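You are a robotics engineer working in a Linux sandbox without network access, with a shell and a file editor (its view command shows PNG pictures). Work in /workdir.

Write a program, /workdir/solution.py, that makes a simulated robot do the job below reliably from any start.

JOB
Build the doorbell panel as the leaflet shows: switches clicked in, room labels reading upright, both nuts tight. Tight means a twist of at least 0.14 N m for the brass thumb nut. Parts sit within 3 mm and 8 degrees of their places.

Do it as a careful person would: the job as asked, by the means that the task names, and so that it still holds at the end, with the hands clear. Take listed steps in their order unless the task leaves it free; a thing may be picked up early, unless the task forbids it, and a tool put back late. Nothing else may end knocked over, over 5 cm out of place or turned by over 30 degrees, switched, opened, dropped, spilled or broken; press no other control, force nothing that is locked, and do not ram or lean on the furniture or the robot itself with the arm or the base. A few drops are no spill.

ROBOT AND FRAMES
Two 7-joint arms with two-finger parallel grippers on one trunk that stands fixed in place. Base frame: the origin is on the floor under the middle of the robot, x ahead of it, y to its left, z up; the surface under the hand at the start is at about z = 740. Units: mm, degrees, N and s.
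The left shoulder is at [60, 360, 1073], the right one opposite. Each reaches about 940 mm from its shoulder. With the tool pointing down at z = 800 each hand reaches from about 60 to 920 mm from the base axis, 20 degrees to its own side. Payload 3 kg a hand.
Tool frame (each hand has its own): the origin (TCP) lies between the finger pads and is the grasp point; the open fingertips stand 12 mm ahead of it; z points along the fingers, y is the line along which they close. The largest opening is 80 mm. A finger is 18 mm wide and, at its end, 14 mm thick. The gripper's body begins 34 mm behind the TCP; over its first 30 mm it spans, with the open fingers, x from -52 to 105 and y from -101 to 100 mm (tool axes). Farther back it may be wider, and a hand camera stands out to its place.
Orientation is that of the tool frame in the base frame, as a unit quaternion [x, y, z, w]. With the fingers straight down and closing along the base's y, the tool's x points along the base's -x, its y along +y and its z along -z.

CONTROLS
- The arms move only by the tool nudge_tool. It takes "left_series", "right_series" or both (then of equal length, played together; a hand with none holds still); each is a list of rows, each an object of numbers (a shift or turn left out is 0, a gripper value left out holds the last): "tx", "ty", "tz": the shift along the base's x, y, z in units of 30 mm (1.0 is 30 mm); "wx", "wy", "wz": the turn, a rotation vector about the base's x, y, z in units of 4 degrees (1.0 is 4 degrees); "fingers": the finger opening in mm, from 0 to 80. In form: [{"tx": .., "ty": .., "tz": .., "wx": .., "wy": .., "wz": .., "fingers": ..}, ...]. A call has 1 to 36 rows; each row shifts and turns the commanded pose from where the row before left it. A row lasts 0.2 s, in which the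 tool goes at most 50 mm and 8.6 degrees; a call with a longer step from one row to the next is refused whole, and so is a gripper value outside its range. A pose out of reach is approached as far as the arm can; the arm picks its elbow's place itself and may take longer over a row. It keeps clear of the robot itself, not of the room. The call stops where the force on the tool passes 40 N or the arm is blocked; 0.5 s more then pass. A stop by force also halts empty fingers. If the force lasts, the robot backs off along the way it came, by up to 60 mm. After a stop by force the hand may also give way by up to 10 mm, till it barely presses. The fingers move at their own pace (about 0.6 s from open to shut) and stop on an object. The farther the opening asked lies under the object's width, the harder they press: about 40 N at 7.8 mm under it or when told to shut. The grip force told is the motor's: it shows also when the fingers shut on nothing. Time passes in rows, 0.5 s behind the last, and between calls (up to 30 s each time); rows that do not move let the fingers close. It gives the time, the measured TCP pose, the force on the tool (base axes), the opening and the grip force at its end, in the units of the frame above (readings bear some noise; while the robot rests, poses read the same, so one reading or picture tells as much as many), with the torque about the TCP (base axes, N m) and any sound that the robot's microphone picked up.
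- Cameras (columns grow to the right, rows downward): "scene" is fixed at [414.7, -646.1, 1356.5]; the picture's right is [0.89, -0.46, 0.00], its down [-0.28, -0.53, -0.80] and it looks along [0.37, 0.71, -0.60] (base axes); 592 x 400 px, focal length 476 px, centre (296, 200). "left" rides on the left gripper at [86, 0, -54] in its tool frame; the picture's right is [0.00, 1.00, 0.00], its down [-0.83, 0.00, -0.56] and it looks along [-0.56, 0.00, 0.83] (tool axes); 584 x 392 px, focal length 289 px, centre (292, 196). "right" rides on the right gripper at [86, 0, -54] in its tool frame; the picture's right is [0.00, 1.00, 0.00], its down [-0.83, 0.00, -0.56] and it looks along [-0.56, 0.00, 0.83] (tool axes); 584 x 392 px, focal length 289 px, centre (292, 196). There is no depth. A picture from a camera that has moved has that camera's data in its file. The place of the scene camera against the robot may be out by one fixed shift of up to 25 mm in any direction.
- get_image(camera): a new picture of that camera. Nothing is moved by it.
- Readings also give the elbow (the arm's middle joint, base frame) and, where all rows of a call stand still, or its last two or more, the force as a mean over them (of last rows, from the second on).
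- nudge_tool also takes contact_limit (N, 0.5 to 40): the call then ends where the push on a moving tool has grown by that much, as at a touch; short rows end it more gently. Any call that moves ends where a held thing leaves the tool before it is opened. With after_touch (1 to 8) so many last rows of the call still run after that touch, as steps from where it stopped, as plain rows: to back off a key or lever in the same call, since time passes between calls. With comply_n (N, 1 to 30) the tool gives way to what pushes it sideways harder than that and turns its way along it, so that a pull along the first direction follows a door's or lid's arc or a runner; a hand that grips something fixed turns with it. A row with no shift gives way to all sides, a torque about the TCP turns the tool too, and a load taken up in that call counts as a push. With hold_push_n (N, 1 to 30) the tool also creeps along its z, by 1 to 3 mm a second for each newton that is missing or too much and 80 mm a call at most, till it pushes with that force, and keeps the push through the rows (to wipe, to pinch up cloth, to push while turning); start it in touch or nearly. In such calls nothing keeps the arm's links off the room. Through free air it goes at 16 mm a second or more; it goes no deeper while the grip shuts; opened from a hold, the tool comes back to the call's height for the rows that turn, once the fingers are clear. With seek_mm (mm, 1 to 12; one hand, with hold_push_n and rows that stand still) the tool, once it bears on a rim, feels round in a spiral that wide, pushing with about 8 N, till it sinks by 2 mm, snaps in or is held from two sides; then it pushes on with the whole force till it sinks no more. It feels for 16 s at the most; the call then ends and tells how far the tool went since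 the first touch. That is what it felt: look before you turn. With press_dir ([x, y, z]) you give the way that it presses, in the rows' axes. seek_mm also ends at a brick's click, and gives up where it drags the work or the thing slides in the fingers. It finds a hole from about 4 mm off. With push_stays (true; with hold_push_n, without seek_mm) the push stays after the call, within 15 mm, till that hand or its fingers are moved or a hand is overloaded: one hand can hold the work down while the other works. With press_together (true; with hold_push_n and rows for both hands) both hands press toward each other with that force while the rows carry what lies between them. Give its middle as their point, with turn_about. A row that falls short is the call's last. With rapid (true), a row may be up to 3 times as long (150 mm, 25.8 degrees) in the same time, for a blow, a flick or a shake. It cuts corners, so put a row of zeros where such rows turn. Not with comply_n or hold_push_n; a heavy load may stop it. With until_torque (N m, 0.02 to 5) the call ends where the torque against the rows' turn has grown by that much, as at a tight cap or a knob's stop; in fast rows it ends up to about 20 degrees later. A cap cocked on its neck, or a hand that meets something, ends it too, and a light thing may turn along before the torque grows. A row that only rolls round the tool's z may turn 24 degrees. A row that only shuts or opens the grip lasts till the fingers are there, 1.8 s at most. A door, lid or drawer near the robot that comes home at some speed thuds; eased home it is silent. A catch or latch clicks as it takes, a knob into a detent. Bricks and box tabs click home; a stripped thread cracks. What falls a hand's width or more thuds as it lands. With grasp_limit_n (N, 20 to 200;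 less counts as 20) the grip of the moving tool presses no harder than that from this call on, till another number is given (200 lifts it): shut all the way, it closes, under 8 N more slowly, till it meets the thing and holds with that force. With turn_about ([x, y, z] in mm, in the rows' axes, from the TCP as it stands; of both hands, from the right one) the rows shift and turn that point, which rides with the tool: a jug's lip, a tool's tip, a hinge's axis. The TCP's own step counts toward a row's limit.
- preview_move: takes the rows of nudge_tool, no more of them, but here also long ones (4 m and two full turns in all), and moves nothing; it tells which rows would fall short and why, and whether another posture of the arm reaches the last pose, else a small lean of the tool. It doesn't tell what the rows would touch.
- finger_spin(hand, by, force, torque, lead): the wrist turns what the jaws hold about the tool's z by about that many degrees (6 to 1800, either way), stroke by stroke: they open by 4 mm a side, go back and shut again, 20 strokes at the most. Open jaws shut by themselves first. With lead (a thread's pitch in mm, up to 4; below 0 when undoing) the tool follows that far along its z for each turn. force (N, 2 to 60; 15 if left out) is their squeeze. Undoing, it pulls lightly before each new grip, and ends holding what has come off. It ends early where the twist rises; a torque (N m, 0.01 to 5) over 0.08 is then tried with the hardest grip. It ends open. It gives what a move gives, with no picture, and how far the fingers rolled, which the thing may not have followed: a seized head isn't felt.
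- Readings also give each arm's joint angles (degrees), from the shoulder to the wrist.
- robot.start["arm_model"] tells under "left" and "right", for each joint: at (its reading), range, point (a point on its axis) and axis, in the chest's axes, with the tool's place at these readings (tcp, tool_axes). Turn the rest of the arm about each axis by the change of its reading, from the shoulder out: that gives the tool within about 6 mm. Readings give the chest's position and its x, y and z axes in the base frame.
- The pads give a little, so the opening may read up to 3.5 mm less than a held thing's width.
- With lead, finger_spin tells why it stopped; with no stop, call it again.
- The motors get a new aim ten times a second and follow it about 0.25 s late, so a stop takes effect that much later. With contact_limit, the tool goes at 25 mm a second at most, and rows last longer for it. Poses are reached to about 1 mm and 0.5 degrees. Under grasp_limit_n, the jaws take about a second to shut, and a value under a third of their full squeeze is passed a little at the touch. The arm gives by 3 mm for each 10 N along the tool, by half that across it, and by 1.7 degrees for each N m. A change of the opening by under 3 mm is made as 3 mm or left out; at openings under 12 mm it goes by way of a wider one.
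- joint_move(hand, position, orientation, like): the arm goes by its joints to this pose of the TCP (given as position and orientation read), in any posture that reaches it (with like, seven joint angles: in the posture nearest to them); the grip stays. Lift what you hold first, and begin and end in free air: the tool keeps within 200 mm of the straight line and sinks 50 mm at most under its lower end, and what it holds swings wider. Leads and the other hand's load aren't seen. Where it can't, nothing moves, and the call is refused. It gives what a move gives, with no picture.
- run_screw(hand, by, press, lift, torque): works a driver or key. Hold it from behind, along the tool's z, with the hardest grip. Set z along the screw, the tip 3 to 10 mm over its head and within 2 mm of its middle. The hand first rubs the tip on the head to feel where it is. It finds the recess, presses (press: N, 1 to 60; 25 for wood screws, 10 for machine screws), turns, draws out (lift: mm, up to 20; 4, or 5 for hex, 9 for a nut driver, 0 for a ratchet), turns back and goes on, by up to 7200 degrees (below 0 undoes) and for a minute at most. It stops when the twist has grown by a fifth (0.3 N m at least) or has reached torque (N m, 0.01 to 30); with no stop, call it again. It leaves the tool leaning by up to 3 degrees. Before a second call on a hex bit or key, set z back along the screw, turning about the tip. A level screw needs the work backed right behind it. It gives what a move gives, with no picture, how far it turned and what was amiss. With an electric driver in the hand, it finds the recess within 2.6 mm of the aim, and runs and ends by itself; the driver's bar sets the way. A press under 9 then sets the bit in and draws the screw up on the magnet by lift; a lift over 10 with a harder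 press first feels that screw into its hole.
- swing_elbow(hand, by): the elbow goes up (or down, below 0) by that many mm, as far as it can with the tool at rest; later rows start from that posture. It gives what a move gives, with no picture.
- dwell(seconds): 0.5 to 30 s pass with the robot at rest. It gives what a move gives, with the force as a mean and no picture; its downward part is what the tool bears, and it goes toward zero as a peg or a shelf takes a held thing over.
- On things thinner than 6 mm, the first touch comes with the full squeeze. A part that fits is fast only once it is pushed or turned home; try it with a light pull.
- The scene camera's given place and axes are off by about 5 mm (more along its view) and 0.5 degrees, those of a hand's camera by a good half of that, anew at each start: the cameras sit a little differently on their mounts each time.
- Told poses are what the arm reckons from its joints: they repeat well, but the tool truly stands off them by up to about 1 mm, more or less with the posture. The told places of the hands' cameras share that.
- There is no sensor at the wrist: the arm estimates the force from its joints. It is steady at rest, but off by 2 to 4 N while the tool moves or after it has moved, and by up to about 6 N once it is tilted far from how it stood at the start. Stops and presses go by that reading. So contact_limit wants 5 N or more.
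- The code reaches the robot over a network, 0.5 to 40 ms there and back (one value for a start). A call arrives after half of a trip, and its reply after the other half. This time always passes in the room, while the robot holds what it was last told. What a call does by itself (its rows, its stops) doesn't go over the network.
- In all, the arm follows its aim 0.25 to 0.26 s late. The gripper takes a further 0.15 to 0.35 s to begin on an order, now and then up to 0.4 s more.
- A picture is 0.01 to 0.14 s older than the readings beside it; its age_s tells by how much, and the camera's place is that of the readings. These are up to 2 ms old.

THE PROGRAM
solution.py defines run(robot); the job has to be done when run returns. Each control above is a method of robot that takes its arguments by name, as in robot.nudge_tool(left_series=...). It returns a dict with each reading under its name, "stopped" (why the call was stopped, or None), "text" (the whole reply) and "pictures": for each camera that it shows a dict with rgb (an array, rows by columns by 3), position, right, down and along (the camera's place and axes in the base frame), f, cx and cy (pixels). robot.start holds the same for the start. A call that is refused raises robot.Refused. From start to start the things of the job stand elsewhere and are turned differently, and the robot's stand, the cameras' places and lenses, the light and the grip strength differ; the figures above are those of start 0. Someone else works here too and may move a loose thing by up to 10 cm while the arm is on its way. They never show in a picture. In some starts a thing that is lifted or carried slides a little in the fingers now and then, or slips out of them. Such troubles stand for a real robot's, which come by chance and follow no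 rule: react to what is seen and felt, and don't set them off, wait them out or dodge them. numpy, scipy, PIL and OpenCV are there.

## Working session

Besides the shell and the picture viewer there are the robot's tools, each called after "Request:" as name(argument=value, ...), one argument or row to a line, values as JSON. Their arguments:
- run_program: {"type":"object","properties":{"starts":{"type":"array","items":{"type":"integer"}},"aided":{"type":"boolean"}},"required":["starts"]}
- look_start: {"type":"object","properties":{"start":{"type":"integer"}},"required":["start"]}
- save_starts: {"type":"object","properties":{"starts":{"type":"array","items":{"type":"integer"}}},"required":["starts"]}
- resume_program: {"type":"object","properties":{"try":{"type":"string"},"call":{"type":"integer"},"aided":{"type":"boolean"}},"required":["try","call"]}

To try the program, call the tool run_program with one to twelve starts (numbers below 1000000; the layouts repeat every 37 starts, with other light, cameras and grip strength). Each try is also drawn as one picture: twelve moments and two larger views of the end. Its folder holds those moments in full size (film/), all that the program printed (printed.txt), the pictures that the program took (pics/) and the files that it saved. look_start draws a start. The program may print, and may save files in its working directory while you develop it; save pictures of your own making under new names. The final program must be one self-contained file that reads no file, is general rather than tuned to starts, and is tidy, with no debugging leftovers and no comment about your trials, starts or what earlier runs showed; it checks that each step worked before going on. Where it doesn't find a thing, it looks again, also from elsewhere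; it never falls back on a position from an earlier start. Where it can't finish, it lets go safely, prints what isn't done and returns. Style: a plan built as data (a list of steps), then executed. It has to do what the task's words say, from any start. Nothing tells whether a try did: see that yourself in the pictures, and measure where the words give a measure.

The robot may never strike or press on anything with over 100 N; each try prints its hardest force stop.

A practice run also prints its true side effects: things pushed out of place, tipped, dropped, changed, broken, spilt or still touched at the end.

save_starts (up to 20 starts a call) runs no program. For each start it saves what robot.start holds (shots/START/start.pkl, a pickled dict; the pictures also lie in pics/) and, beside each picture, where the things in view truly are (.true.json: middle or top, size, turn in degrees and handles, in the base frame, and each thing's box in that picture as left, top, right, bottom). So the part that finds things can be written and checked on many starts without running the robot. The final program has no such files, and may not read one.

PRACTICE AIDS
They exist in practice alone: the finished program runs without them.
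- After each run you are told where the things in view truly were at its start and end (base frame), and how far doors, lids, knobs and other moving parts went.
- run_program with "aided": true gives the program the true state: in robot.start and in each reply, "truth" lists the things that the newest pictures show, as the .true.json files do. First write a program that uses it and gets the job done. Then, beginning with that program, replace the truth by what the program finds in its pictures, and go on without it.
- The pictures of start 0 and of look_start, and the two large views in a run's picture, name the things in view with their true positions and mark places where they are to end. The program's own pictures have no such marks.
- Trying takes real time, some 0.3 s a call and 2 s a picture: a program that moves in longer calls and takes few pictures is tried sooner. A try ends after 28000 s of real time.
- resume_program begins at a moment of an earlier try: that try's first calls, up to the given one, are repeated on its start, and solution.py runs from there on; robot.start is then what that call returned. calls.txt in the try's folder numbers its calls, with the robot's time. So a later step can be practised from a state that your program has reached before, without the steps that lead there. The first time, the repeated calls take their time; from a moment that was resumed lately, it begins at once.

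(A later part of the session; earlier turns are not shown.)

```bash
cd /workdir && cat src/a_geometry.py src/b_fitting.py
```

```text
from copy import copy
from dataclasses import dataclass, replace
from functools import lru_cache
from itertools import islice, product

import cv2
import numpy as np
from scipy.spatial.transform import Rotation

TABLE = 740.0       # height of the table top
TRAY_FLOOR = 4.0    # a tray's floor above the table


# ---------------------------------------------------------------- poses

def frame(x=0.0, y=0.0, z=0.0, yaw=0.0):
    """Upright pose as a 4 x 4 matrix."""
    c, s = np.cos(np.radians(yaw)), np.sin(np.radians(yaw))
    return np.array([[c, -s, 0, x], [s, c, 0, y], [0, 0, 1, z], [0, 0, 0, 1.0]])


def turned(degrees):
    """Pure rotation by a rotation vector."""
    pose = np.eye(4)
    pose[:3, :3] = Rotation.from_rotvec(degrees, degrees=True).as_matrix()
    return pose


def turn_of(matrix):
    return Rotation.from_matrix(matrix[:3, :3]).as_rotvec(degrees=True)


def shifted(pose, x=0.0, y=0.0, z=0.0):
    return frame(x, y, z) @ pose


def raised(pose, height):
    """The pose lifted to a height, unless it is higher already."""
    return shifted(pose, z=max(0.0, height - pose[2, 3]))


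def stepped(pose, step):
    """The pose shifted by step[:3] and turned about its own origin by step[3:], in base axes."""
    new = turned(step[3:]) @ pose
    new[:3, 3] = pose[:3, 3] + step[:3]
    return new


def step_between(start, end):
    return np.r_[end[:3, 3] - start[:3, 3], turn_of(end[:3, :3] @ start[:3, :3].T)]


def apply(pose, points):
    return np.asarray(points, float) @ pose[:3, :3].T + pose[:3, 3]


def inverse(pose):
    return np.linalg.inv(pose)


def heading(pose):
    """Turn about the vertical, of a thing or of the tool, taken from its y axis."""
    return np.degrees(np.arctan2(-pose[0, 1], pose[1, 1]))


def lean(pose):
    return np.degrees(np.arccos(min(1.0, abs(pose[2, 2]))))


def spun(pose, degrees):
    """The pose turned about the vertical through its origin."""
    return stepped(pose, [0, 0, 0, 0, 0, degrees])


def on_table(pose):
    return frame(*pose[:2, 3], TABLE, heading(pose))


def wrap(angle, period=360.0):
    return (angle + period / 2) % period - period / 2


def apart(a, b):
    """Level distance between two poses."""
    return float(np.hypot(*(a[:2, 3] - b[:2, 3])))


# ---------------------------------------------------------------- shapes
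# An edge sample is a point, its tangent and a sign: +1 where the inside of an
# outline is brighter, -1 where it is darker, 0 where either may be so.

def line(a, b, count, sign=0):
    a, b = np.array(a, float), np.array(b, float)
    points = a + (b - a) * np.linspace(0.12, 0.88, count)[:, None]
    return np.c_[points, np.tile((b - a) / np.linalg.norm(b - a), (count, 1)), np.full(count, sign)]


def rectangle(x, length, width, z, spacing, sign=0):
    corners = [(x + i * length / 2, j * width / 2, z) for i, j in ((-1, -1), (1, -1), (1, 1), (-1, 1))]
    return np.vstack([line(corners[k], corners[(k + 1) % 4],
                           max(3, int((width if k % 2 else length) / spacing)), sign) for k in range(4)])


def circle(x, y, radius, z, count, sign=0):
    a = np.arange(count) * 2 * np.pi / count
    return np.c_[x + radius * np.cos(a), y + radius * np.sin(a), np.full(count, z),
                 -np.sin(a), np.cos(a), np.zeros(count), np.full(count, sign)]


def patch(xs, ys, z, spacing):
    """Points that cover a level rectangle."""
    ticks = [np.linspace(low, high, int((high - low) / spacing) + 2) for low, high in (xs, ys)]
    return np.array([(x, y, z) for x in ticks[0] for y in ticks[1]])


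def uprights(length, width, low, high, count):
    return np.vstack([line((i * length / 2, j * width / 2, low), (i * length / 2, j * width / 2, high), count)
                      for i in (-1, 1) for j in (-1, 1)])


class Shape:
    """Edges to look for, and the solids that hide edges.

    A box is (x, y, length, width, low, high), a round (x, radius, low, high)."""

    def __init__(self, edges, boxes=(), rounds=()):
        self.edges, self.boxes, self.rounds = np.vstack(edges), boxes, rounds
        self.hulls = [np.array(list(product((x - length / 2, x + length / 2), (y - width / 2, y + width / 2), levels)))
                      for x, y, length, width, *levels in boxes]
        self.hulls += [np.vstack([circle(x, 0, radius, z, 12)[:, :3] for z in levels]) for x, radius, *levels in rounds]
        self.corners = np.vstack(self.hulls)

    def outline(self, eye):
        """All edge samples for an eye, the sides of the rounds included."""
        edges = [self.edges]
        for x, radius, low, high in self.rounds:
            toward = np.arctan2(eye[1], eye[0] - x)
            spread = np.arccos(min(1.0, radius / (np.hypot(eye[0] - x, eye[1]) + 1e-6)))
            for a in (toward - spread, toward + spread):
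                u, v = x + radius * np.cos(a), radius * np.sin(a)
                edges.append(line((u, v, low), (u, v, high), max(2, int((high - low) / 2))))
        return np.vstack(edges)

    def hides(self, points, eye, margin=-0.08):
        """Which points have one of the solids, grown by the margin, between them and the eye."""
        ray = eye - points
        ray[np.abs(ray) < 1e-6] = 1e-6
        hidden = np.zeros(len(points), bool)
        for x, y, length, width, low, high in self.boxes:
            a = (np.array([x - length / 2, y - width / 2, low]) - margin - points) / ray
            b = (np.array([x + length / 2, y + width / 2, high]) + margin - points) / ray
            hidden |= np.maximum(a, b).min(1) > np.maximum(np.minimum(a, b).max(1), 0)
        for x, radius, low, high in self.rounds:
            q = points[:, :2] - [x, 0]
            aa, bb = (ray[:, :2] ** 2).sum(1), (q * ray[:, :2]).sum(1)
            root = np.sqrt(np.maximum(bb ** 2 - aa * ((q ** 2).sum(1) - (radius + margin) ** 2), 0))
            a, b = (low - margin - points[:, 2]) / ray[:, 2], (high + margin - points[:, 2]) / ray[:, 2]
            enter = np.maximum((-bb - root) / aa, np.minimum(a, b))
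            hidden |= np.minimum((root - bb) / aa, np.maximum(a, b)) > np.maximum(enter, 0)
        return hidden


class Tipped:
    """A shape that lies tipped over about its y axis, with its origin on the ground under its middle."""

    def __init__(self, shape, angle):
        self.shape, self.pose = shape, grounded(shape, turned([0, angle, 0]))
        self.hulls = [apply(self.pose, hull) for hull in shape.hulls]
        self.corners = np.vstack(self.hulls)

    def outline(self, eye):
        edges = self.shape.outline(apply(inverse(self.pose), eye))
        return np.c_[apply(self.pose, edges[:, :3]), edges[:, 3:6] @ self.pose[:3, :3].T, edges[:, 6]]

    def hides(self, points, eye, margin=-0.08):
        back = inverse(self.pose)
        return self.shape.hides(apply(back, points), apply(back, eye), margin)


def grounded(shape, pose):
    """The pose shifted so that the shape rests on the ground, with its middle over the origin."""
    corners = apply(pose, shape.corners)
    return shifted(pose, *-(corners.min(0) + corners.max(0))[:2] / 2, -corners[:, 2].min())


def joined(parts):
    """One shape from several, each given with its shift along x and z."""
    return Shape([shape.edges + (x, 0, z, 0, 0, 0, 0) for shape, x, z in parts],
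                 [np.add(box, (x, 0, 0, 0, z, z)) for shape, x, z in parts for box in shape.boxes],
                 [np.add(solid, (x, 0, z, z)) for shape, x, z in parts for solid in shape.rounds])


# Each thing has its origin in the middle of its foot; x points to the panel's top.
SWITCH_X = (45.6, -12.6, -70.8)     # sockets along the back plate, from its top end
LABEL_X = (72.7, 14.5, -43.7)
STUD_X = (100.3, -100.3)
WOOD, DECK = 17.0, 21.0             # heights of the back plate's board and of its grey face
SWITCH_RIM, LABEL_RIM, POST_TOP, STUD_TOP = 24.8, 26.8, 41.5, 55.0
BUTTON_SEAT = 35.5                  # height of a button's foot on its switch
NUT_START, NUT_SEAT = 51.0, 45.0    # heights of a nut's foot where the thread begins, and on the cover


def plate_shape():
    edges, boxes, rounds = [rectangle(0, 237.0, 61.8, DECK, 6)], [], []
    sockets = [(x, 22.7, 22.7, SWITCH_RIM) for x in SWITCH_X] + [(x, 16.7, 40.6, LABEL_RIM) for x in LABEL_X]
    for x, length, width, rim in sockets:
        wall = 3.0
        edges += [rectangle(x, length, width, rim, 3.5, -1),
                  rectangle(x, length + 2 * wall, width + 2 * wall, rim, 4, 1)]
        for s in (-1, 1):
            boxes += [(x + s * (length + wall) / 2, 0, wall, width + 2 * wall, DECK, rim),
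                      (x, s * (width + wall) / 2, length + 2 * wall, wall, DECK, rim)]
    for x in STUD_X:
        edges.append(circle(x, 0, 5.85, POST_TOP, 12))
        rounds += [(x, 5.85, DECK, POST_TOP), (x, 2.7, POST_TOP, STUD_TOP)]
    return Shape(edges, boxes + [(0, 0, 256, 110, 0, WOOD), (0, 0, 237, 61.8, WOOD, DECK)], rounds)


def finger_shape(opening):
    """Both fingers in the tool frame, with the edges of their black pads."""
    edges, boxes = [], []
    for s in (-1, 1):
        y = s * opening / 2
        edges += [line((x, y + s * 2.5, z), (x, y + s * 6.5, z), 6) for x, z in ((9.5, 8.6), (-7.15, -6.45))]
        edges.append(line((9.5, y + s * 9.07, 8.6), (9.5, y + s * 9.23, -6.15), 12))
        boxes += [(0.3, y + s * 7.2, 18.4, 14.4, -6.4, 8.8), (0.3, y + s * 19, 21, 22, -40, -6.1)]
    return Shape(edges, boxes)


PLATE = plate_shape()
TRAY = Shape([rectangle(0, 260, 200, 12, 10, 1)], [(0, 0, 258, 198, 0, TRAY_FLOOR)]
             + [(s * 127.5, 0, 4.8, 199.8, 0, 12) for s in (-1, 1)]
             + [(0, s * 97.5, 259.8, 4.8, 0, 12) for s in (-1, 1)])
SWITCH = Shape([rectangle(0, 22, 22, 12.7, 3), rectangle(0, 22, 22, 1.4, 4), uprights(22, 22, 1, 12.7, 4),
                circle(0, 0, 3.6, 19, 16), circle(0, 0, 3.6, 12.7, 12)]
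               + [circle(i * 7.5, j * 7.5, 2.1, 13.4, 8, 1) for i in (-1, 1) for j in (-1, 1)],
               [(0, 0, 22, 22, 0, 12.7)], [(0, 3.6, 12.7, 19)])
BUTTON = Shape([circle(0, 0, 9.15, 15.8, 32), circle(0, 0, 11.75, 1.8, 32), circle(0, 0, 9.15, 1.8, 24)],
               rounds=[(0, 9.15, 1.8, 15.8), (0, 11.75, 0, 1.8)])
NUT = Shape([circle(0, 0, 11.1, 13.6, 36), circle(0, 0, 11.1, 4.6, 36)], rounds=[(0, 11.1, 4.6, 13.6)])
LABEL = Shape([rectangle(0, 16.1, 40, 18.2, 3), rectangle(0, 16.1, 40, 1.4, 3), uprights(16.1, 40, 1, 18.2, 6),
               rectangle(0, 12.9, 34.9, 23.8, 2.5), uprights(12.9, 34.9, 18.2, 23.8, 3)],
              [(0, 0, 16.1, 40, 0, 18.2), (0, 0, 12.9, 34.9, 0, 23.8)])
COVER = Shape([rectangle(0, 230.4, 56.4, 24.4, 5)]
              + [circle(x, 0, 9.55, 24.4, 20, -1) for x in SWITCH_X]
              + [rectangle(x, 13.6, 36.2, 24.4, 3.5, -1) for x in LABEL_X]
              + [circle(x, 0, 3.05, 24.4, 10, -1) for x in STUD_X],
              [(0, 0, 230.4, 56.4, 0, 24.4)])

# The small parts with their undersides, which show once they have fallen over.
WHOLE_SWITCH = Shape([SWITCH.edges[SWITCH.edges[:, 2] > 2], rectangle(0, 22, 22, 0, 3)], SWITCH.boxes, SWITCH.rounds)
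WHOLE_LABEL = Shape([LABEL.edges[LABEL.edges[:, 2] > 2], rectangle(0, 16.1, 40, 0, 3)], LABEL.boxes)
WHOLE_BUTTON = Shape([BUTTON.edges, circle(0, 0, 11.75, 0, 32), circle(0, 0, 3.65, 0, 32, 1)],
                     rounds=[*BUTTON.rounds, (0, 4.0, 15.8, 18.5)])
WHOLE_NUT = Shape([NUT.edges, circle(0, 0, 7.3, 0, 24), circle(0, 0, 3.0, 0, 24, 1)],
                  rounds=[*NUT.rounds, (0, 7.3, 0, 4.6), (0, 5.0, 13.6, 15.6)])


# ---------------------------------------------------------------- pictures and model fitting

def colours(rgb):
    """Redness and blueness against green, and brightness, all as logarithms."""
    red, green, blue = np.moveaxis(np.log(rgb.astype(np.float32) + 4), -1, 0)
    return red - green, blue - green, np.maximum(np.maximum(red, green), blue)


class View:
    """A hand camera's picture, with the camera's and the tool's pose."""

    def __init__(self, picture, tool, mount, opening):
        self.rgb = picture["rgb"]
        self.focal = picture["f"]
        self.centre = np.array([picture["cx"], picture["cy"]]) - 0.5
        self.tool, self.opening = tool, opening
        self.camera = tool @ mount
        self.eye = self.camera[:3, 3]
        self.in_front = [(finger_shape(opening), tool)]
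        self.tone = cv2.GaussianBlur(np.sqrt(self.rgb.astype(np.float32) + 4), (0, 0), 0.6)
        self.tints = {}

    def tinted(self, tint):
        """How much each pixel has of a colour."""
        if tint not in self.tints:
            self.tints[tint] = tint(*colours(cv2.GaussianBlur(self.rgb, (0, 0), 0.6))).astype(np.float32)
        return self.tints[tint]

    def reduced(self, tint):
        """The same view with no edges but those of one colour."""
        view = copy(self)
        view.tone = np.dstack([5 * self.tinted(tint)] * 3)
        return view

    def behind(self, solid):
        """The same view, of what a held thing leaves to be seen."""
        view = copy(self)
        view.in_front = self.in_front + [solid]
        return view

    def project(self, points):
        local = (np.asarray(points, float) - self.eye) @ self.camera[:3, :3]
        return local[..., :2] / np.maximum(local[..., 2:], 1.0) * self.focal + self.centre

    def on_level(self, pixels, z):
        """Where the rays through these pixels meet the height z."""
        flat = (np.asarray(pixels, float) - self.centre) / self.focal
        rays = np.concatenate([flat, np.ones_like(flat[..., :1])], -1) @ self.camera[:3, :3].T
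        return self.eye + rays * ((z - self.eye[2]) / np.minimum(rays[..., 2:], -1e-3))

    def contains(self, pixels, border=4):
        size = np.array(self.rgb.shape[1::-1])
        return ((pixels > border) & (pixels < size - 1 - border)).all(-1)

    def sees(self, points, others=(), margin=1.0):
        """Which points are in the picture and hidden neither by the hand nor by the others."""
        seen = self.contains(self.project(points))
        for shape, pose in (*self.in_front, *others):
            back = inverse(pose)
            seen &= ~shape.hides(apply(back, points), apply(back, self.eye), margin)
        return seen

    def edges(self, shape, pose, others=()):
        """The shape's visible edge samples: points, pixels, pixel normals and signs."""
        eye = apply(inverse(pose), self.eye)
        samples = shape.outline(eye)
        samples = samples[~shape.hides(samples[:, :3], eye)]
        points = apply(pose, samples[:, :3])
        if pose is not self.tool and others is not None:
            seen = self.sees(points, others)
            samples, points = samples[seen], points[seen]
        pixels = self.project(points)
        along = self.project(points + 0.1 * samples[:, 3:6] @ pose[:3, :3].T) - pixels
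        along /= np.linalg.norm(along, axis=1, keepdims=True) + 1e-9
        return points, pixels, np.c_[along[:, 1], -along[:, 0]], samples[:, 6]


def sample(image, pixels):
    """The image's values at an array of pixels (rows by columns by 2)."""
    pixels = np.clip(pixels, -1e4, 1e4).astype(np.float32)
    return cv2.remap(image, pixels[..., 0], pixels[..., 1], cv2.INTER_LINEAR, borderMode=cv2.BORDER_REPLICATE)


def contrast(step, signs):
    """Strength of an edge from the change of colour across it."""
    return np.where(signs == 0, np.linalg.norm(step, axis=-1) / 1.7, step.mean(-1) * signs)


def nearest_edges(view, pixels, normals, signs, reach):
    """How far along its normal each sample finds an edge in the picture, and how strong that is."""
    offsets = np.arange(-reach - 1, reach + 1.1, 0.25)
    across = pixels[:, None] + offsets[:, None] * normals[:, None]
    along = np.c_[-normals[:, 1], normals[:, 0]][:, None]
    profile = sum(sample(view.tone, across + k * along) for k in (-1, 0, 1)) / 3
    strength = contrast(profile[:, 6:] - profile[:, :-6], signs[:, None])
    left, middle, right = strength[:, :-2], strength[:, 1:-1], strength[:, 2:]
    offsets = offsets[4:-4]
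    peaks = np.sqrt(np.maximum(middle, 0)) * (middle >= left) * (middle > right)
    best = (peaks * np.exp(-(offsets / reach) ** 2)).argmax(1)
    rows = np.arange(len(best))
    a, b, c = left[rows, best], middle[rows, best], right[rows, best]
    finer = np.clip(0.125 * (a - c) / np.minimum(a - 2 * b + c, -1e-6), -0.25, 0.25)
    return offsets[best] + finer, peaks[rows, best] ** 2


def fit(views, shape, pose, spread, others=(), reaches=(4, 3, 2, 1.5, 1.5), prior=None):
    """Draws the shape's pose onto the edges in the pictures.

    spread is how far the pose may be off the prior: mm along and degrees about its own axes.
    Gives the pose and the share of the visible samples that lie on an edge."""
    prior = pose if prior is None else prior
    axes = np.kron(np.eye(2), prior[:3, :3])
    stiffness = axes / np.square(spread) @ axes.T
    share = 0.0
    for reach in reaches:
        slopes, gaps, weights = [], [], []
        for view in views:
            points, pixels, normals, signs = view.edges(shape, pose, others)
            if len(points) < 8:
                continue
            gap, strength = nearest_edges(view, pixels, normals, signs, reach)
            pull = np.stack([((view.project(points + 0.01 * axis) - pixels) * normals).sum(1) / 0.01
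                             for axis in np.eye(3)], 1)
            slopes.append(np.c_[pull, np.radians(np.cross(points - pose[:3, 3], pull))])
            gaps.append(gap)
            weights.append(np.clip((strength - 0.12) / 0.5, 0, 1))
        if not slopes:
            return pose, 0.0
        slope, gap, weight = np.vstack(slopes), np.concatenate(gaps), np.concatenate(weights)
        off, step, scale = step_between(prior, pose), np.zeros(6), max(0.5, reach / 3)
        for _ in range(8):
            w = weight / (1 + ((gap - slope @ step) / scale) ** 2)
            step = np.linalg.solve((slope.T * w) @ slope + stiffness, (slope.T * w) @ gap - stiffness @ off)
        pose = stepped(pose, step)
        share = float(np.mean((np.abs(gap - slope @ step) < 1.0) & (weight > 0.1)))
    return pose, share


def search(view, shape, pose, radius, spacing, turns=(0,), others=()):
    """The best of a grid of level shifts and turns of the pose, and its mean edge strength."""
    blur = max(0.5, 0.4 * spacing * view.focal / np.linalg.norm(pose[:3, 3] - view.eye))
    tone = cv2.GaussianBlur(view.tone, (0, 0), blur)
    ticks = np.arange(-radius, radius + 1e-6, spacing)
    shifts = np.array([(x, y, 0) for x in ticks for y in ticks])
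    best = (pose, 0.0)
    for turn in turns:
        trial = spun(pose, turn)
        points, _, normals, signs = view.edges(shape, trial, others)
        if len(points) < 8:
            continue
        pixels, across = view.project(points + shifts[:, None]), normals * (0.5 + blur)
        strength = contrast(sample(tone, pixels + across) - sample(tone, pixels - across), signs)
        scores = np.tanh(strength / 1.5).mean(1)
        if scores.max() > best[1]:
            best = (shifted(trial, *shifts[scores.argmax()]), float(scores.max()))
    return best
```

```bash
cd /workdir && cat src/c_seeing.py src/d_arm.py
```

```text
# ---------------------------------------------------------------- finding things

def ramp(value, low, high):
    return np.clip((value - low) / (high - low), 0, 1)


def darkness(r, b, v):
    return ramp(v, 4.9, 4.0) * ramp(r, -0.7, -0.3) * ramp(r, 1.2, 0.7)


def orangeness(r, b, v):
    return ramp(r, 0.3, 0.55) * ramp(r + b, 0.7, 0.4) * ramp(v, 3.6, 4.1)


def paleness(r, b, v):
    return ramp(np.hypot(r + 0.02, b + 0.02), 0.45, 0.08) * ramp(v, 3.6, 4.5)


def yellowness(r, b, v):
    return ramp(b, -0.6, -1.2) * ramp(r, 0.5, 0.33) * ramp(v, 3.2, 3.9)


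def brassiness(r, b, v):
    return ramp(b, -0.9, -1.6) * ramp(r, 0.5, 0.33) * ramp(v, 3.2, 3.9)


def redness(r, b, v):
    return ramp(r, 0.4, 0.8) * ramp(r + b, 0.0, 0.4)


def blueness(r, b, v):
    return ramp(b, 0.1, 0.35) * ramp(r, -0.15, -0.45)


def tealness(r, b, v):
    return ramp(r, -0.15, -0.45) * ramp(np.abs(b), 0.45, 0.25)


def coolness(r, b, v):
    return ramp(r - b, 1.2, -0.2)


@dataclass(frozen=True)
class Kind:
    """A sort of thing: how it looks and how it is handled."""
    name: str
    shape: Shape
    size: tuple             # length, width and height
    period: int             # its shape is the same after this turn; 0 if it is round
    tint: object            # how much a colour is its own, from 0 to 1
    width: float = 0.0      # between the fingers, which close along its y axis
    tips: float = 0.0       # height of the fingertips above its foot
    squeeze: float = 200.0  # limit of the grip force
    entry: float = 0.0      # how far it goes down from the mouth of its seat
    tipped: float = 0.0     # how far it lies tipped over
    righted: object = None  # the kind that it becomes when tipped back onto its next side

    @property
    def small(self):
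        return self.size[0] < 50


def postures(kind, shape, *falls):
    """A kind of part upright, and as it may lie after a fall: tipped by an angle, with a width and a period."""
    kinds = [kind]
    for angle, width, period in falls:
        lying = Tipped(shape, angle)
        kinds.append(replace(kind, shape=lying, size=tuple(np.ptp(lying.corners, axis=0)), period=period,
                             width=width, tips=3, tipped=angle, righted=kinds[-1]))
    return kinds


BACK_PLATE = Kind("back plate", PLATE, (237, 62, DECK), 360, coolness)
TEAL_TRAY = Kind("tray", TRAY, (260, 200, 12), 180, tealness)
BELL_COVER = Kind("cover", COVER, (230, 56, 24), 360, paleness, 56.4, 11, 200, STUD_TOP - DECK)
BELL_SWITCH = Kind("switch", SWITCH, (22, 22, 20), 90, darkness, 22.0, 5.5, 200, SWITCH_RIM - DECK)
BELL_BUTTON = Kind("button", BUTTON, (23, 23, 19), 0, paleness, 18.3, 6, 25, 5.5)
THUMB_NUT = Kind("nut", NUT, (22, 22, 16), 0, brassiness, 22.2, 3, 25, STUD_TOP - NUT_START)
LABELS = tuple(Kind(f"{colour} label", LABEL, (16, 40, 24), 180, tint, 40.0, 9, 200, LABEL_RIM - DECK)
               for colour, tint in (("red", redness), ("yellow", yellowness), ("blue", blueness)))
SMALL_PARTS = {kinds[0]: kinds for kinds in (
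    postures(BELL_SWITCH, WHOLE_SWITCH, (90, 22, 360), (141, 22, 360)),
    postures(BELL_BUTTON, WHOLE_BUTTON, (97, 18.3, 360), (180, 23.5, 0)),
    postures(THUMB_NUT, WHOLE_NUT, (90, 22.2, 360), (180, 22.2, 0)),
    *(postures(kind, WHOLE_LABEL, (90, 40, 360)) for kind in LABELS))}


@dataclass(eq=False)
class Thing:
    kind: Kind
    pose: np.ndarray
    quality: float = 1.0    # how well the pictures bear it out, from 0 to 1

    @property
    def solid(self):
        return self.kind.shape, self.pose

    @property
    def corners(self):
        return apply(self.pose, self.kind.shape.corners)


class Overhead:
    """A picture laid onto a level, as if seen from straight above."""

    def __init__(self, view, z, cell):
        self.cell = cell
        x, y = np.meshgrid(np.arange(440, 1000, cell), np.arange(-560, 560, cell), indexing="ij")
        self.points = np.dstack([x, y, np.full(x.shape, z)])
        pixels = view.project(self.points)
        self.known = view.contains(pixels)
        self.known[self.known] = view.sees(self.points[self.known], margin=2.0)
        self.colours = colours(sample(cv2.GaussianBlur(view.rgb, (0, 0), 0.45 * cell), pixels))

    def mean(self, values, boxes, turn):
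        """For each cell, the mean of the values in boxes (x, y, length, width) around it, and the part known."""
        half = max(np.hypot(abs(x) + length / 2, abs(y) + width / 2) for x, y, length, width in boxes) // self.cell
        ticks = np.arange(-half, half + 1) * self.cell
        local = np.stack(np.meshgrid(ticks, ticks, indexing="ij"), -1) @ frame(yaw=turn)[:2, :2]
        kernel = np.any([(np.abs(local - (x, y)) <= (length / 2, width / 2)).all(-1)
                         for x, y, length, width in boxes], 0).astype(np.float32)
        known, total = (cv2.filter2D(image.astype(np.float32), -1, kernel / kernel.sum(),
                                     borderType=cv2.BORDER_CONSTANT) for image in (self.known, values * self.known))
        return total / np.maximum(known, 1e-3), known

    def patches(self, kind, count):
        """Rough poses of the patches of the kind's size and colour that stand out most."""
        length, width, _ = kind.size
        if kind.small:
            turns, body = (0,), [(0, 0, 18, 18)]
            around = [[(26 * i, 26 * j, 10 + 40 * abs(j), 10 + 40 * abs(i))]
                      for i, j in ((1, 0), (-1, 0), (0, 1), (0, -1))]
        else:
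            turns, body = range(-90, 90, 5), [(0, 0, length, width)]
            around = [[(0, s * (width / 2 + 12), length, 16)] for s in (-1, 1)]
            around.append([(s * (length / 2 + 12), 0, 16, width) for s in (-1, 1)])
        tint = kind.tint(*self.colours)
        best, best_turn = np.zeros(tint.shape), np.zeros(tint.shape)
        for turn in turns:
            inside, known = self.mean(tint, body, turn)
            steps = [(inside - outside) * (seen > 0.1)
                     for outside, seen in (self.mean(tint, boxes, turn) for boxes in around)]
            score = np.sort(steps, 0)[:2].mean(0) * ramp(known, 0.3, 0.8)
            best_turn[score > best] = turn
            best = np.maximum(best, score)
        found = []
        while len(found) < count and best.max() > 0.08:
            cell = np.unravel_index(best.argmax(), best.shape)
            found.append(frame(*self.points[cell], best_turn[cell]))
            best[np.linalg.norm(self.points - self.points[cell], axis=-1) < max(22, 0.6 * width)] = 0
        return found


def silhouette(view, kind, pose, reach):
    """Slides a thing's silhouette over the picture by up to reach mm, to where its colour stands out most.

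    The quality of the result is how much it stands out there."""
    middle = apply(pose, [0, 0, kind.size[2] / 2])
    centre, scale = view.project(middle), view.focal / np.linalg.norm(middle - view.eye)
    outlines = [view.project(apply(pose, hull)) - centre for hull in kind.shape.hulls]
    rim, slide = int(4 * scale) + 2, int(reach * scale)
    half = int(min(np.abs(np.vstack(outlines)).max(), 200)) + rim
    mask = np.zeros((2 * half + 1,) * 2, np.uint8)
    for outline in outlines:
        cv2.fillConvexPoly(mask, cv2.convexHull(np.round((outline + half) * 16).astype(np.int32)), 1, shift=4)
    gap = cv2.distanceTransform(1 - mask, cv2.DIST_L2, 3)
    ring = (gap > 1) & (gap < rim)
    window = cv2.getRectSubPix(view.tinted(kind.tint), (2 * (half + slide) + 1,) * 2,
                               tuple(np.clip(centre, 0, np.array(view.rgb.shape[1::-1]) - 1)))
    scores = cv2.matchTemplate(window, (mask / mask.sum() - ring / ring.sum()).astype(np.float32), cv2.TM_CCORR)
    _, best, _, at = cv2.minMaxLoc(scores)
    return Thing(kind, shifted(pose, *(view.on_level(centre + at - slide, middle[2]) - middle)), best)


def stem_agrees(view, pose):
    """How well a switch's orange stem is seen where it should be; from behind, how dark its underside is."""
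    stem, tint = [(0, 0, 18.5), (0, 0, 17)], orangeness
    if apply(inverse(pose), view.eye)[2] < -20:
        stem, tint = patch((-8, 8), (-8, 8), 0, 4), darkness
    return sample(view.tinted(tint), view.project(apply(pose, [stem]))).mean() ** (1 if tint is orangeness else 3)


def judged(view, kind, pose, share, others=()):
    """A thing at this pose, with a quality from its edges and, if it is small, from its colour."""
    quality = share * search(view, kind.shape, pose, 0, 1.0, others=others)[1]
    if kind.small:
        quality = np.sqrt(quality * max(0.0, silhouette(view, kind, pose, 0).quality))
    if kind.tipped == 180:      # the upright part has the same outline, so the match of the hole counts extra
        quality *= 1.15
    if kind.name == BELL_SWITCH.name:
        quality *= 0.3 + 0.7 * stem_agrees(view, pose @ kind.shape.pose if kind.tipped else pose)
    return Thing(kind, pose, float(quality))


def match(view, kind, pose, radius, turns=(0,), others=(), height=0.4):
    """The best fit of a level thing around a pose."""
    spacing = max(1.0, radius / 6)
    pose, _ = search(view, kind.shape, pose, radius, spacing, turns, others)
    if spacing > 1.2:
        turn = np.diff(turns).min() / 3 if len(turns) > 1 else 0
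        pose, _ = search(view, kind.shape, pose, spacing, spacing / 3, sorted({-turn, 0, turn}), others)
    spread = (5, 5, height, 0.01, 0.01, 5 if kind.period else 0.01)
    return judged(view, kind, *fit([view], kind.shape, pose, spread, others), others)


def best_of(things):
    return max(things, key=lambda thing: thing.quality, default=None)


def reads_upright(view, pose):
    """Whether a label's print is upright toward its x axis: the gap before the number is then on the right."""
    x, y = np.meshgrid(np.arange(-4.5, 5.1, 0.25), np.arange(-11.5, 11.6, 0.25), indexing="ij")
    face = sample(view.tone, view.project(apply(pose, np.dstack([x, y, np.full(x.shape, 24.0)]))))
    ink = np.convolve(face.std(0).sum(-1), np.ones(7), "valid")
    return ink[:15].min() < ink[-15:].min()


def find_large(view, kind, foot):
    """The likeliest large things of a kind in a picture, standing at about this height."""
    edges = view.reduced(tealness) if kind is TEAL_TRAY else view
    return [best_of(match(edges, kind, shifted(spun(pose, turn), z=-kind.size[2]), 15, (-5, -2.5, 0, 2.5, 5), height=1)
                    for turn in range(0, kind.period, 180))
            for pose in Overhead(view, foot + kind.size[2], 4.0).patches(kind, 3)]


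def table_edge(views):
    """The table's near edge as x = a + b y: the one straight step of colour that all views agree on."""
    lines = [(a, b) for b in np.arange(-0.2, 0.201, 0.01) for a in np.arange(450, 700, 2.0)]
    y = np.arange(-400, 401, 10.0)
    points = np.array([np.c_[a + b * y, y, np.full(len(y), TABLE)] for a, b in lines])
    scores = np.full(len(lines), np.inf)
    for view in views:
        near, far = (view.project(points + (shift, 0, 0)) for shift in (-3.5, 3.5))
        known = view.contains(near) & view.contains(far)
        step = np.dstack(colours(sample(view.rgb, far))) - np.dstack(colours(sample(view.rgb, near)))
        step = (np.tanh(np.linalg.norm(step, axis=-1) / 0.25) * known).sum(1) / np.maximum(known.sum(1), 1)
        scores = np.minimum(scores, np.where(known.sum(1) > 15, step, 0))
    return lines[scores.argmax()] if scores.max() > 0.55 else None


# ---------------------------------------------------------------- arms

DOWN = np.diag([-1.0, 1.0, -1.0, 1.0])      # the tool pointing down, its camera toward the robot
MOUNT = np.array([[0, -0.8263, -0.5632, 86.0], [1, 0, 0, 0], [0, -0.5632, 0.8263, -54.4], [0, 0, 0, 1]])
TIP = 12.0                                  # fingertips ahead of the TCP


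def tool_pose(x, y, z, yaw=0.0, tilt=0.0):
    """The tool pointing down; a positive tilt swings the fingers away from the camera's side."""
    return frame(x, y, z, yaw) @ turned([0, -tilt, 0]) @ DOWN


@lru_cache(maxsize=None)
def underside(shut, opening):
    """Points on the gripper's underside in the tool frame, with the way of its fingers between two openings."""
    finger = np.vstack([patch((-half, half), (shut / 2, opening / 2 + thickness), z, 3.5)
                        for half, thickness, z in ((9, 14, TIP), (10.5, 20, -6), (11, 28, -20))])
    body = [patch(xs, (-half, half), z, 7) for xs, half, z in (
        ((-33, 33), 101, -34), ((-45, 77), 28, -34), ((-52, 92), 28, -45), ((92, 105), 28, -56))]
    sides = [patch((x, x), (-half, half), z, 7) for x, half, top in ((-33, 101, -44), (-52, 28, -55))
             for z in range(top, -100, -10)]
    wrist = [circle(0, 0, 55, z, 24)[:, :3] for z in range(-260, -90, 30)]
    return np.vstack([finger, finger * (1, -1, 1), *body, *sides, *wrist])


def rolling(degrees, pace=20):
    """Rows that roll an upright tool."""
    count = int(np.ceil(abs(degrees) / pace))
    return [{"wz": float(degrees / count / 4)}] * count


class Hand:
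    """One arm with its gripper and camera. It keeps track of the pose that the arm is aiming at."""

    def __init__(self, robot, side):
        self.robot, self.side = robot, side
        self.outward = 1 if side == "left" else -1
        self.shoulder = np.array([60.0, 360.0 * self.outward, 1073.0])
        self.mount = MOUNT.copy()
        self.reply, self.aim, self.samples = robot.start, None, 0
        self.take(robot.start, None)

    def reading(self, name):
        return self.reply[f"{self.side}_{name}"]

    @property
    def opening(self):
        return self.reading("gripper_width")

    def take(self, reply, aim):
        """Notes a reply; the aim is drawn toward the readings, which scatter around it."""
        self.reply = reply
        self.pose = np.eye(4)
        self.pose[:3, :3] = Rotation.from_quat(self.reading("orientation")).as_matrix()
        self.pose[:3, 3] = self.reading("position")
        miss = None if aim is None else step_between(aim, self.pose)
        if miss is None or np.abs(miss).max() > 2.5:
            self.aim, self.samples = self.pose.copy(), 1
        else:
            self.samples = min(self.samples + 1, 8)
            self.aim = stepped(aim, miss / self.samples)
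        return reply

    def yaw_of(self, pose):
        """The pose's heading, counted within the range of the wrist."""
        middle = -70.0 * self.outward
        return middle + wrap(heading(pose) - middle)

    def margin(self, pose):
        """How many mm the arm has to spare at this pose; below 0 it is out of reach."""
        if abs(self.yaw_of(pose) + 70.0 * self.outward) > 145:
            return -1000.0
        axis = pose[:3, 2]
        reach = pose[:3, 3] - 207.0 * axis - self.shoulder
        along = reach @ axis
        return 716.0 - np.hypot(along, np.linalg.norm(reach - along * axis) - 88.0)

    def path(self, start, end, pace):
        """Poses from one to another, at most pace mm apart."""
        yaws = self.yaw_of(start), self.yaw_of(end)
        leans = [turn_of(frame(yaw=-yaw) @ pose @ DOWN) for yaw, pose in zip(yaws, (start, end))]
        turn = np.hypot(yaws[1] - yaws[0], np.linalg.norm(leans[1] - leans[0]))
        count = int(np.ceil(max(np.linalg.norm(end[:3, 3] - start[:3, 3]) / pace, turn / min(7.5, pace / 2), 1)))
        return [frame(*(start[:3, 3] * (1 - t) + end[:3, 3] * t), yaws[0] * (1 - t) + yaws[1] * t)
                @ turned(leans[0] * (1 - t) + leans[1] * t) @ DOWN for t in np.linspace(0, 1, count + 1)]

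    def route(self, start, end):
        """Poses that lead from one to another, by way of points nearer to the shoulder if its reach asks for that."""
        needed = min(2.0, self.margin(start), self.margin(end))
        for back in range(0, 160, 25):
            via = [shifted(pose, *(self.shoulder - pose[:3, 3])[:2] * back / 700) for pose in (start, end)]
            if min(map(self.margin, self.path(*via, 20))) > needed - 0.1:
                return via * (back > 0) + [end]
        return [end]

    def nudge(self, rows, **options):
        return self.robot.nudge_tool(**{f"{self.side}_series": rows}, **options)

    def move(self, *poses, pace=35.0, opening=None, **options):
        """Goes through the poses. Gives whether nothing stopped it."""
        path = [self.aim] + [pose for a, b in zip((self.aim, *poses), poses) for pose in self.path(a, b, pace)[1:]]
        steps = [step_between(a, b) / [30, 30, 30, 4, 4, 4] for a, b in zip(path, path[1:])]
        rows = [dict(zip(("tx", "ty", "tz", "wx", "wy", "wz"), map(float, step))) for step in steps] + [{}]
        if opening is not None:
            rows[0]["fingers"] = float(opening)
        for first in range(0, len(rows), 36):
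            reply = self.nudge(rows[first:first + 36], **options)
            if reply["stopped"]:
                self.take(reply, None)
                return False
        self.take(reply, poses[-1])
        return True

    def press(self, force, rows=({},) * 5, **options):
        """Pushes along the fingers with this force. The next move has to be a rise."""
        self.take(self.nudge(list(rows), hold_push_n=force, **options), None)

    def rub(self, force, radius):
        """Pushes lightly and goes round in a spiral, twisting a little, to let a thing find its opening."""
        t = np.linspace(0, 1, 25)
        size, angle = radius * np.minimum(1.6 * t, 1) * (t < 1), 5 * np.pi * t
        way = np.c_[size * np.cos(angle) / 30, size * np.sin(angle) / 30, size * np.sin(1.5 * angle) / 4]
        self.press(force, [{}] * 2 + [dict(zip(("tx", "ty", "wz"), map(float, step))) for step in np.diff(way, axis=0)])

    def rise(self):
        """Goes up in one long stroke, which also takes up the slack that a push leaves in the arm."""
        self.take(self.nudge([{"tz": 1.6}, {}, {}]), None)

    def spin(self, sweep, strokes, squeeze):
        """Turns what stands between the open fingers clockwise, in strokes of so many degrees."""
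        stroke = [{"fingers": 0.0}] + rolling(-sweep) + [{"fingers": float(self.opening)}] + rolling(sweep)
        reply = self.nudge(stroke * strokes, grasp_limit_n=squeeze)
        self.take(reply, None if reply["stopped"] else self.aim)

    def twist(self, sweep, torque):
        """One whole clockwise stroke with the hardest grip. Gives whether the twist rose to the torque."""
        opening, end = self.opening, spun(self.aim, -sweep)
        self.jaws(0, grasp_limit_n=200)
        self.take(self.nudge(rolling(-sweep, 4), until_torque=torque), None)
        felt = "torque" in (self.reply["stopped"] or "")
        self.move(end, pace=12)
        held = self.reading("wrist_torque")[2]
        self.jaws(opening)
        return felt or held - self.reading("wrist_torque")[2] >= torque

    def heard(self, sound):
        return any(line.startswith("heard") and sound in line for line in self.reply["text"].splitlines())

    def jaws(self, opening, **options):
        self.take(self.nudge([{"fingers": float(opening)}, {}], **options), self.aim)

    def look(self):
        picture = self.robot.get_image(camera=self.side)["pictures"][self.side]
        axes = np.column_stack([picture["right"], picture["down"], picture["along"]])
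        tool = self.pose.copy()
        tool[:3, :3] = Rotation.from_matrix(axes @ MOUNT[:3, :3].T).as_matrix()
        return View(picture, tool, self.mount, self.opening)

    def calibrate(self, view):
        """Corrects the camera's place on the hand by where it sees the finger pads."""
        pads, tries = finger_shape(view.opening), []
        for depth in range(-15, 16, 3):
            start = shifted(view.tool, *(view.camera[:3, 2] * depth))
            points, pixels, normals, signs = view.edges(pads, start, None)
            for du in np.arange(-20, 21, 1.5):
                moved = pixels + np.c_[np.full(27, du), np.linspace(-19.5, 19.5, 27)][:, None]
                step = sample(view.tone, moved + 1.5 * normals) - sample(view.tone, moved - 1.5 * normals)
                scores = np.tanh(np.abs(step.mean(-1)) / 3).mean(1)
                slide = (moved - pixels)[scores.argmax(), 0] * (85.0 + depth) / view.focal
                tries.append((scores.max(), shifted(start, *(view.camera[:3, :2] @ slide))))
        start = max(tries, key=lambda entry: entry[0])[1]
        found, share = fit([view], pads, start, (10, 10, 10, 1e-3, 1e-3, 1e-3), None, (5, 4, 3, 2, 2))
        if share > 0.7:
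            self.mount = inverse(found) @ view.camera
        return share > 0.7
```

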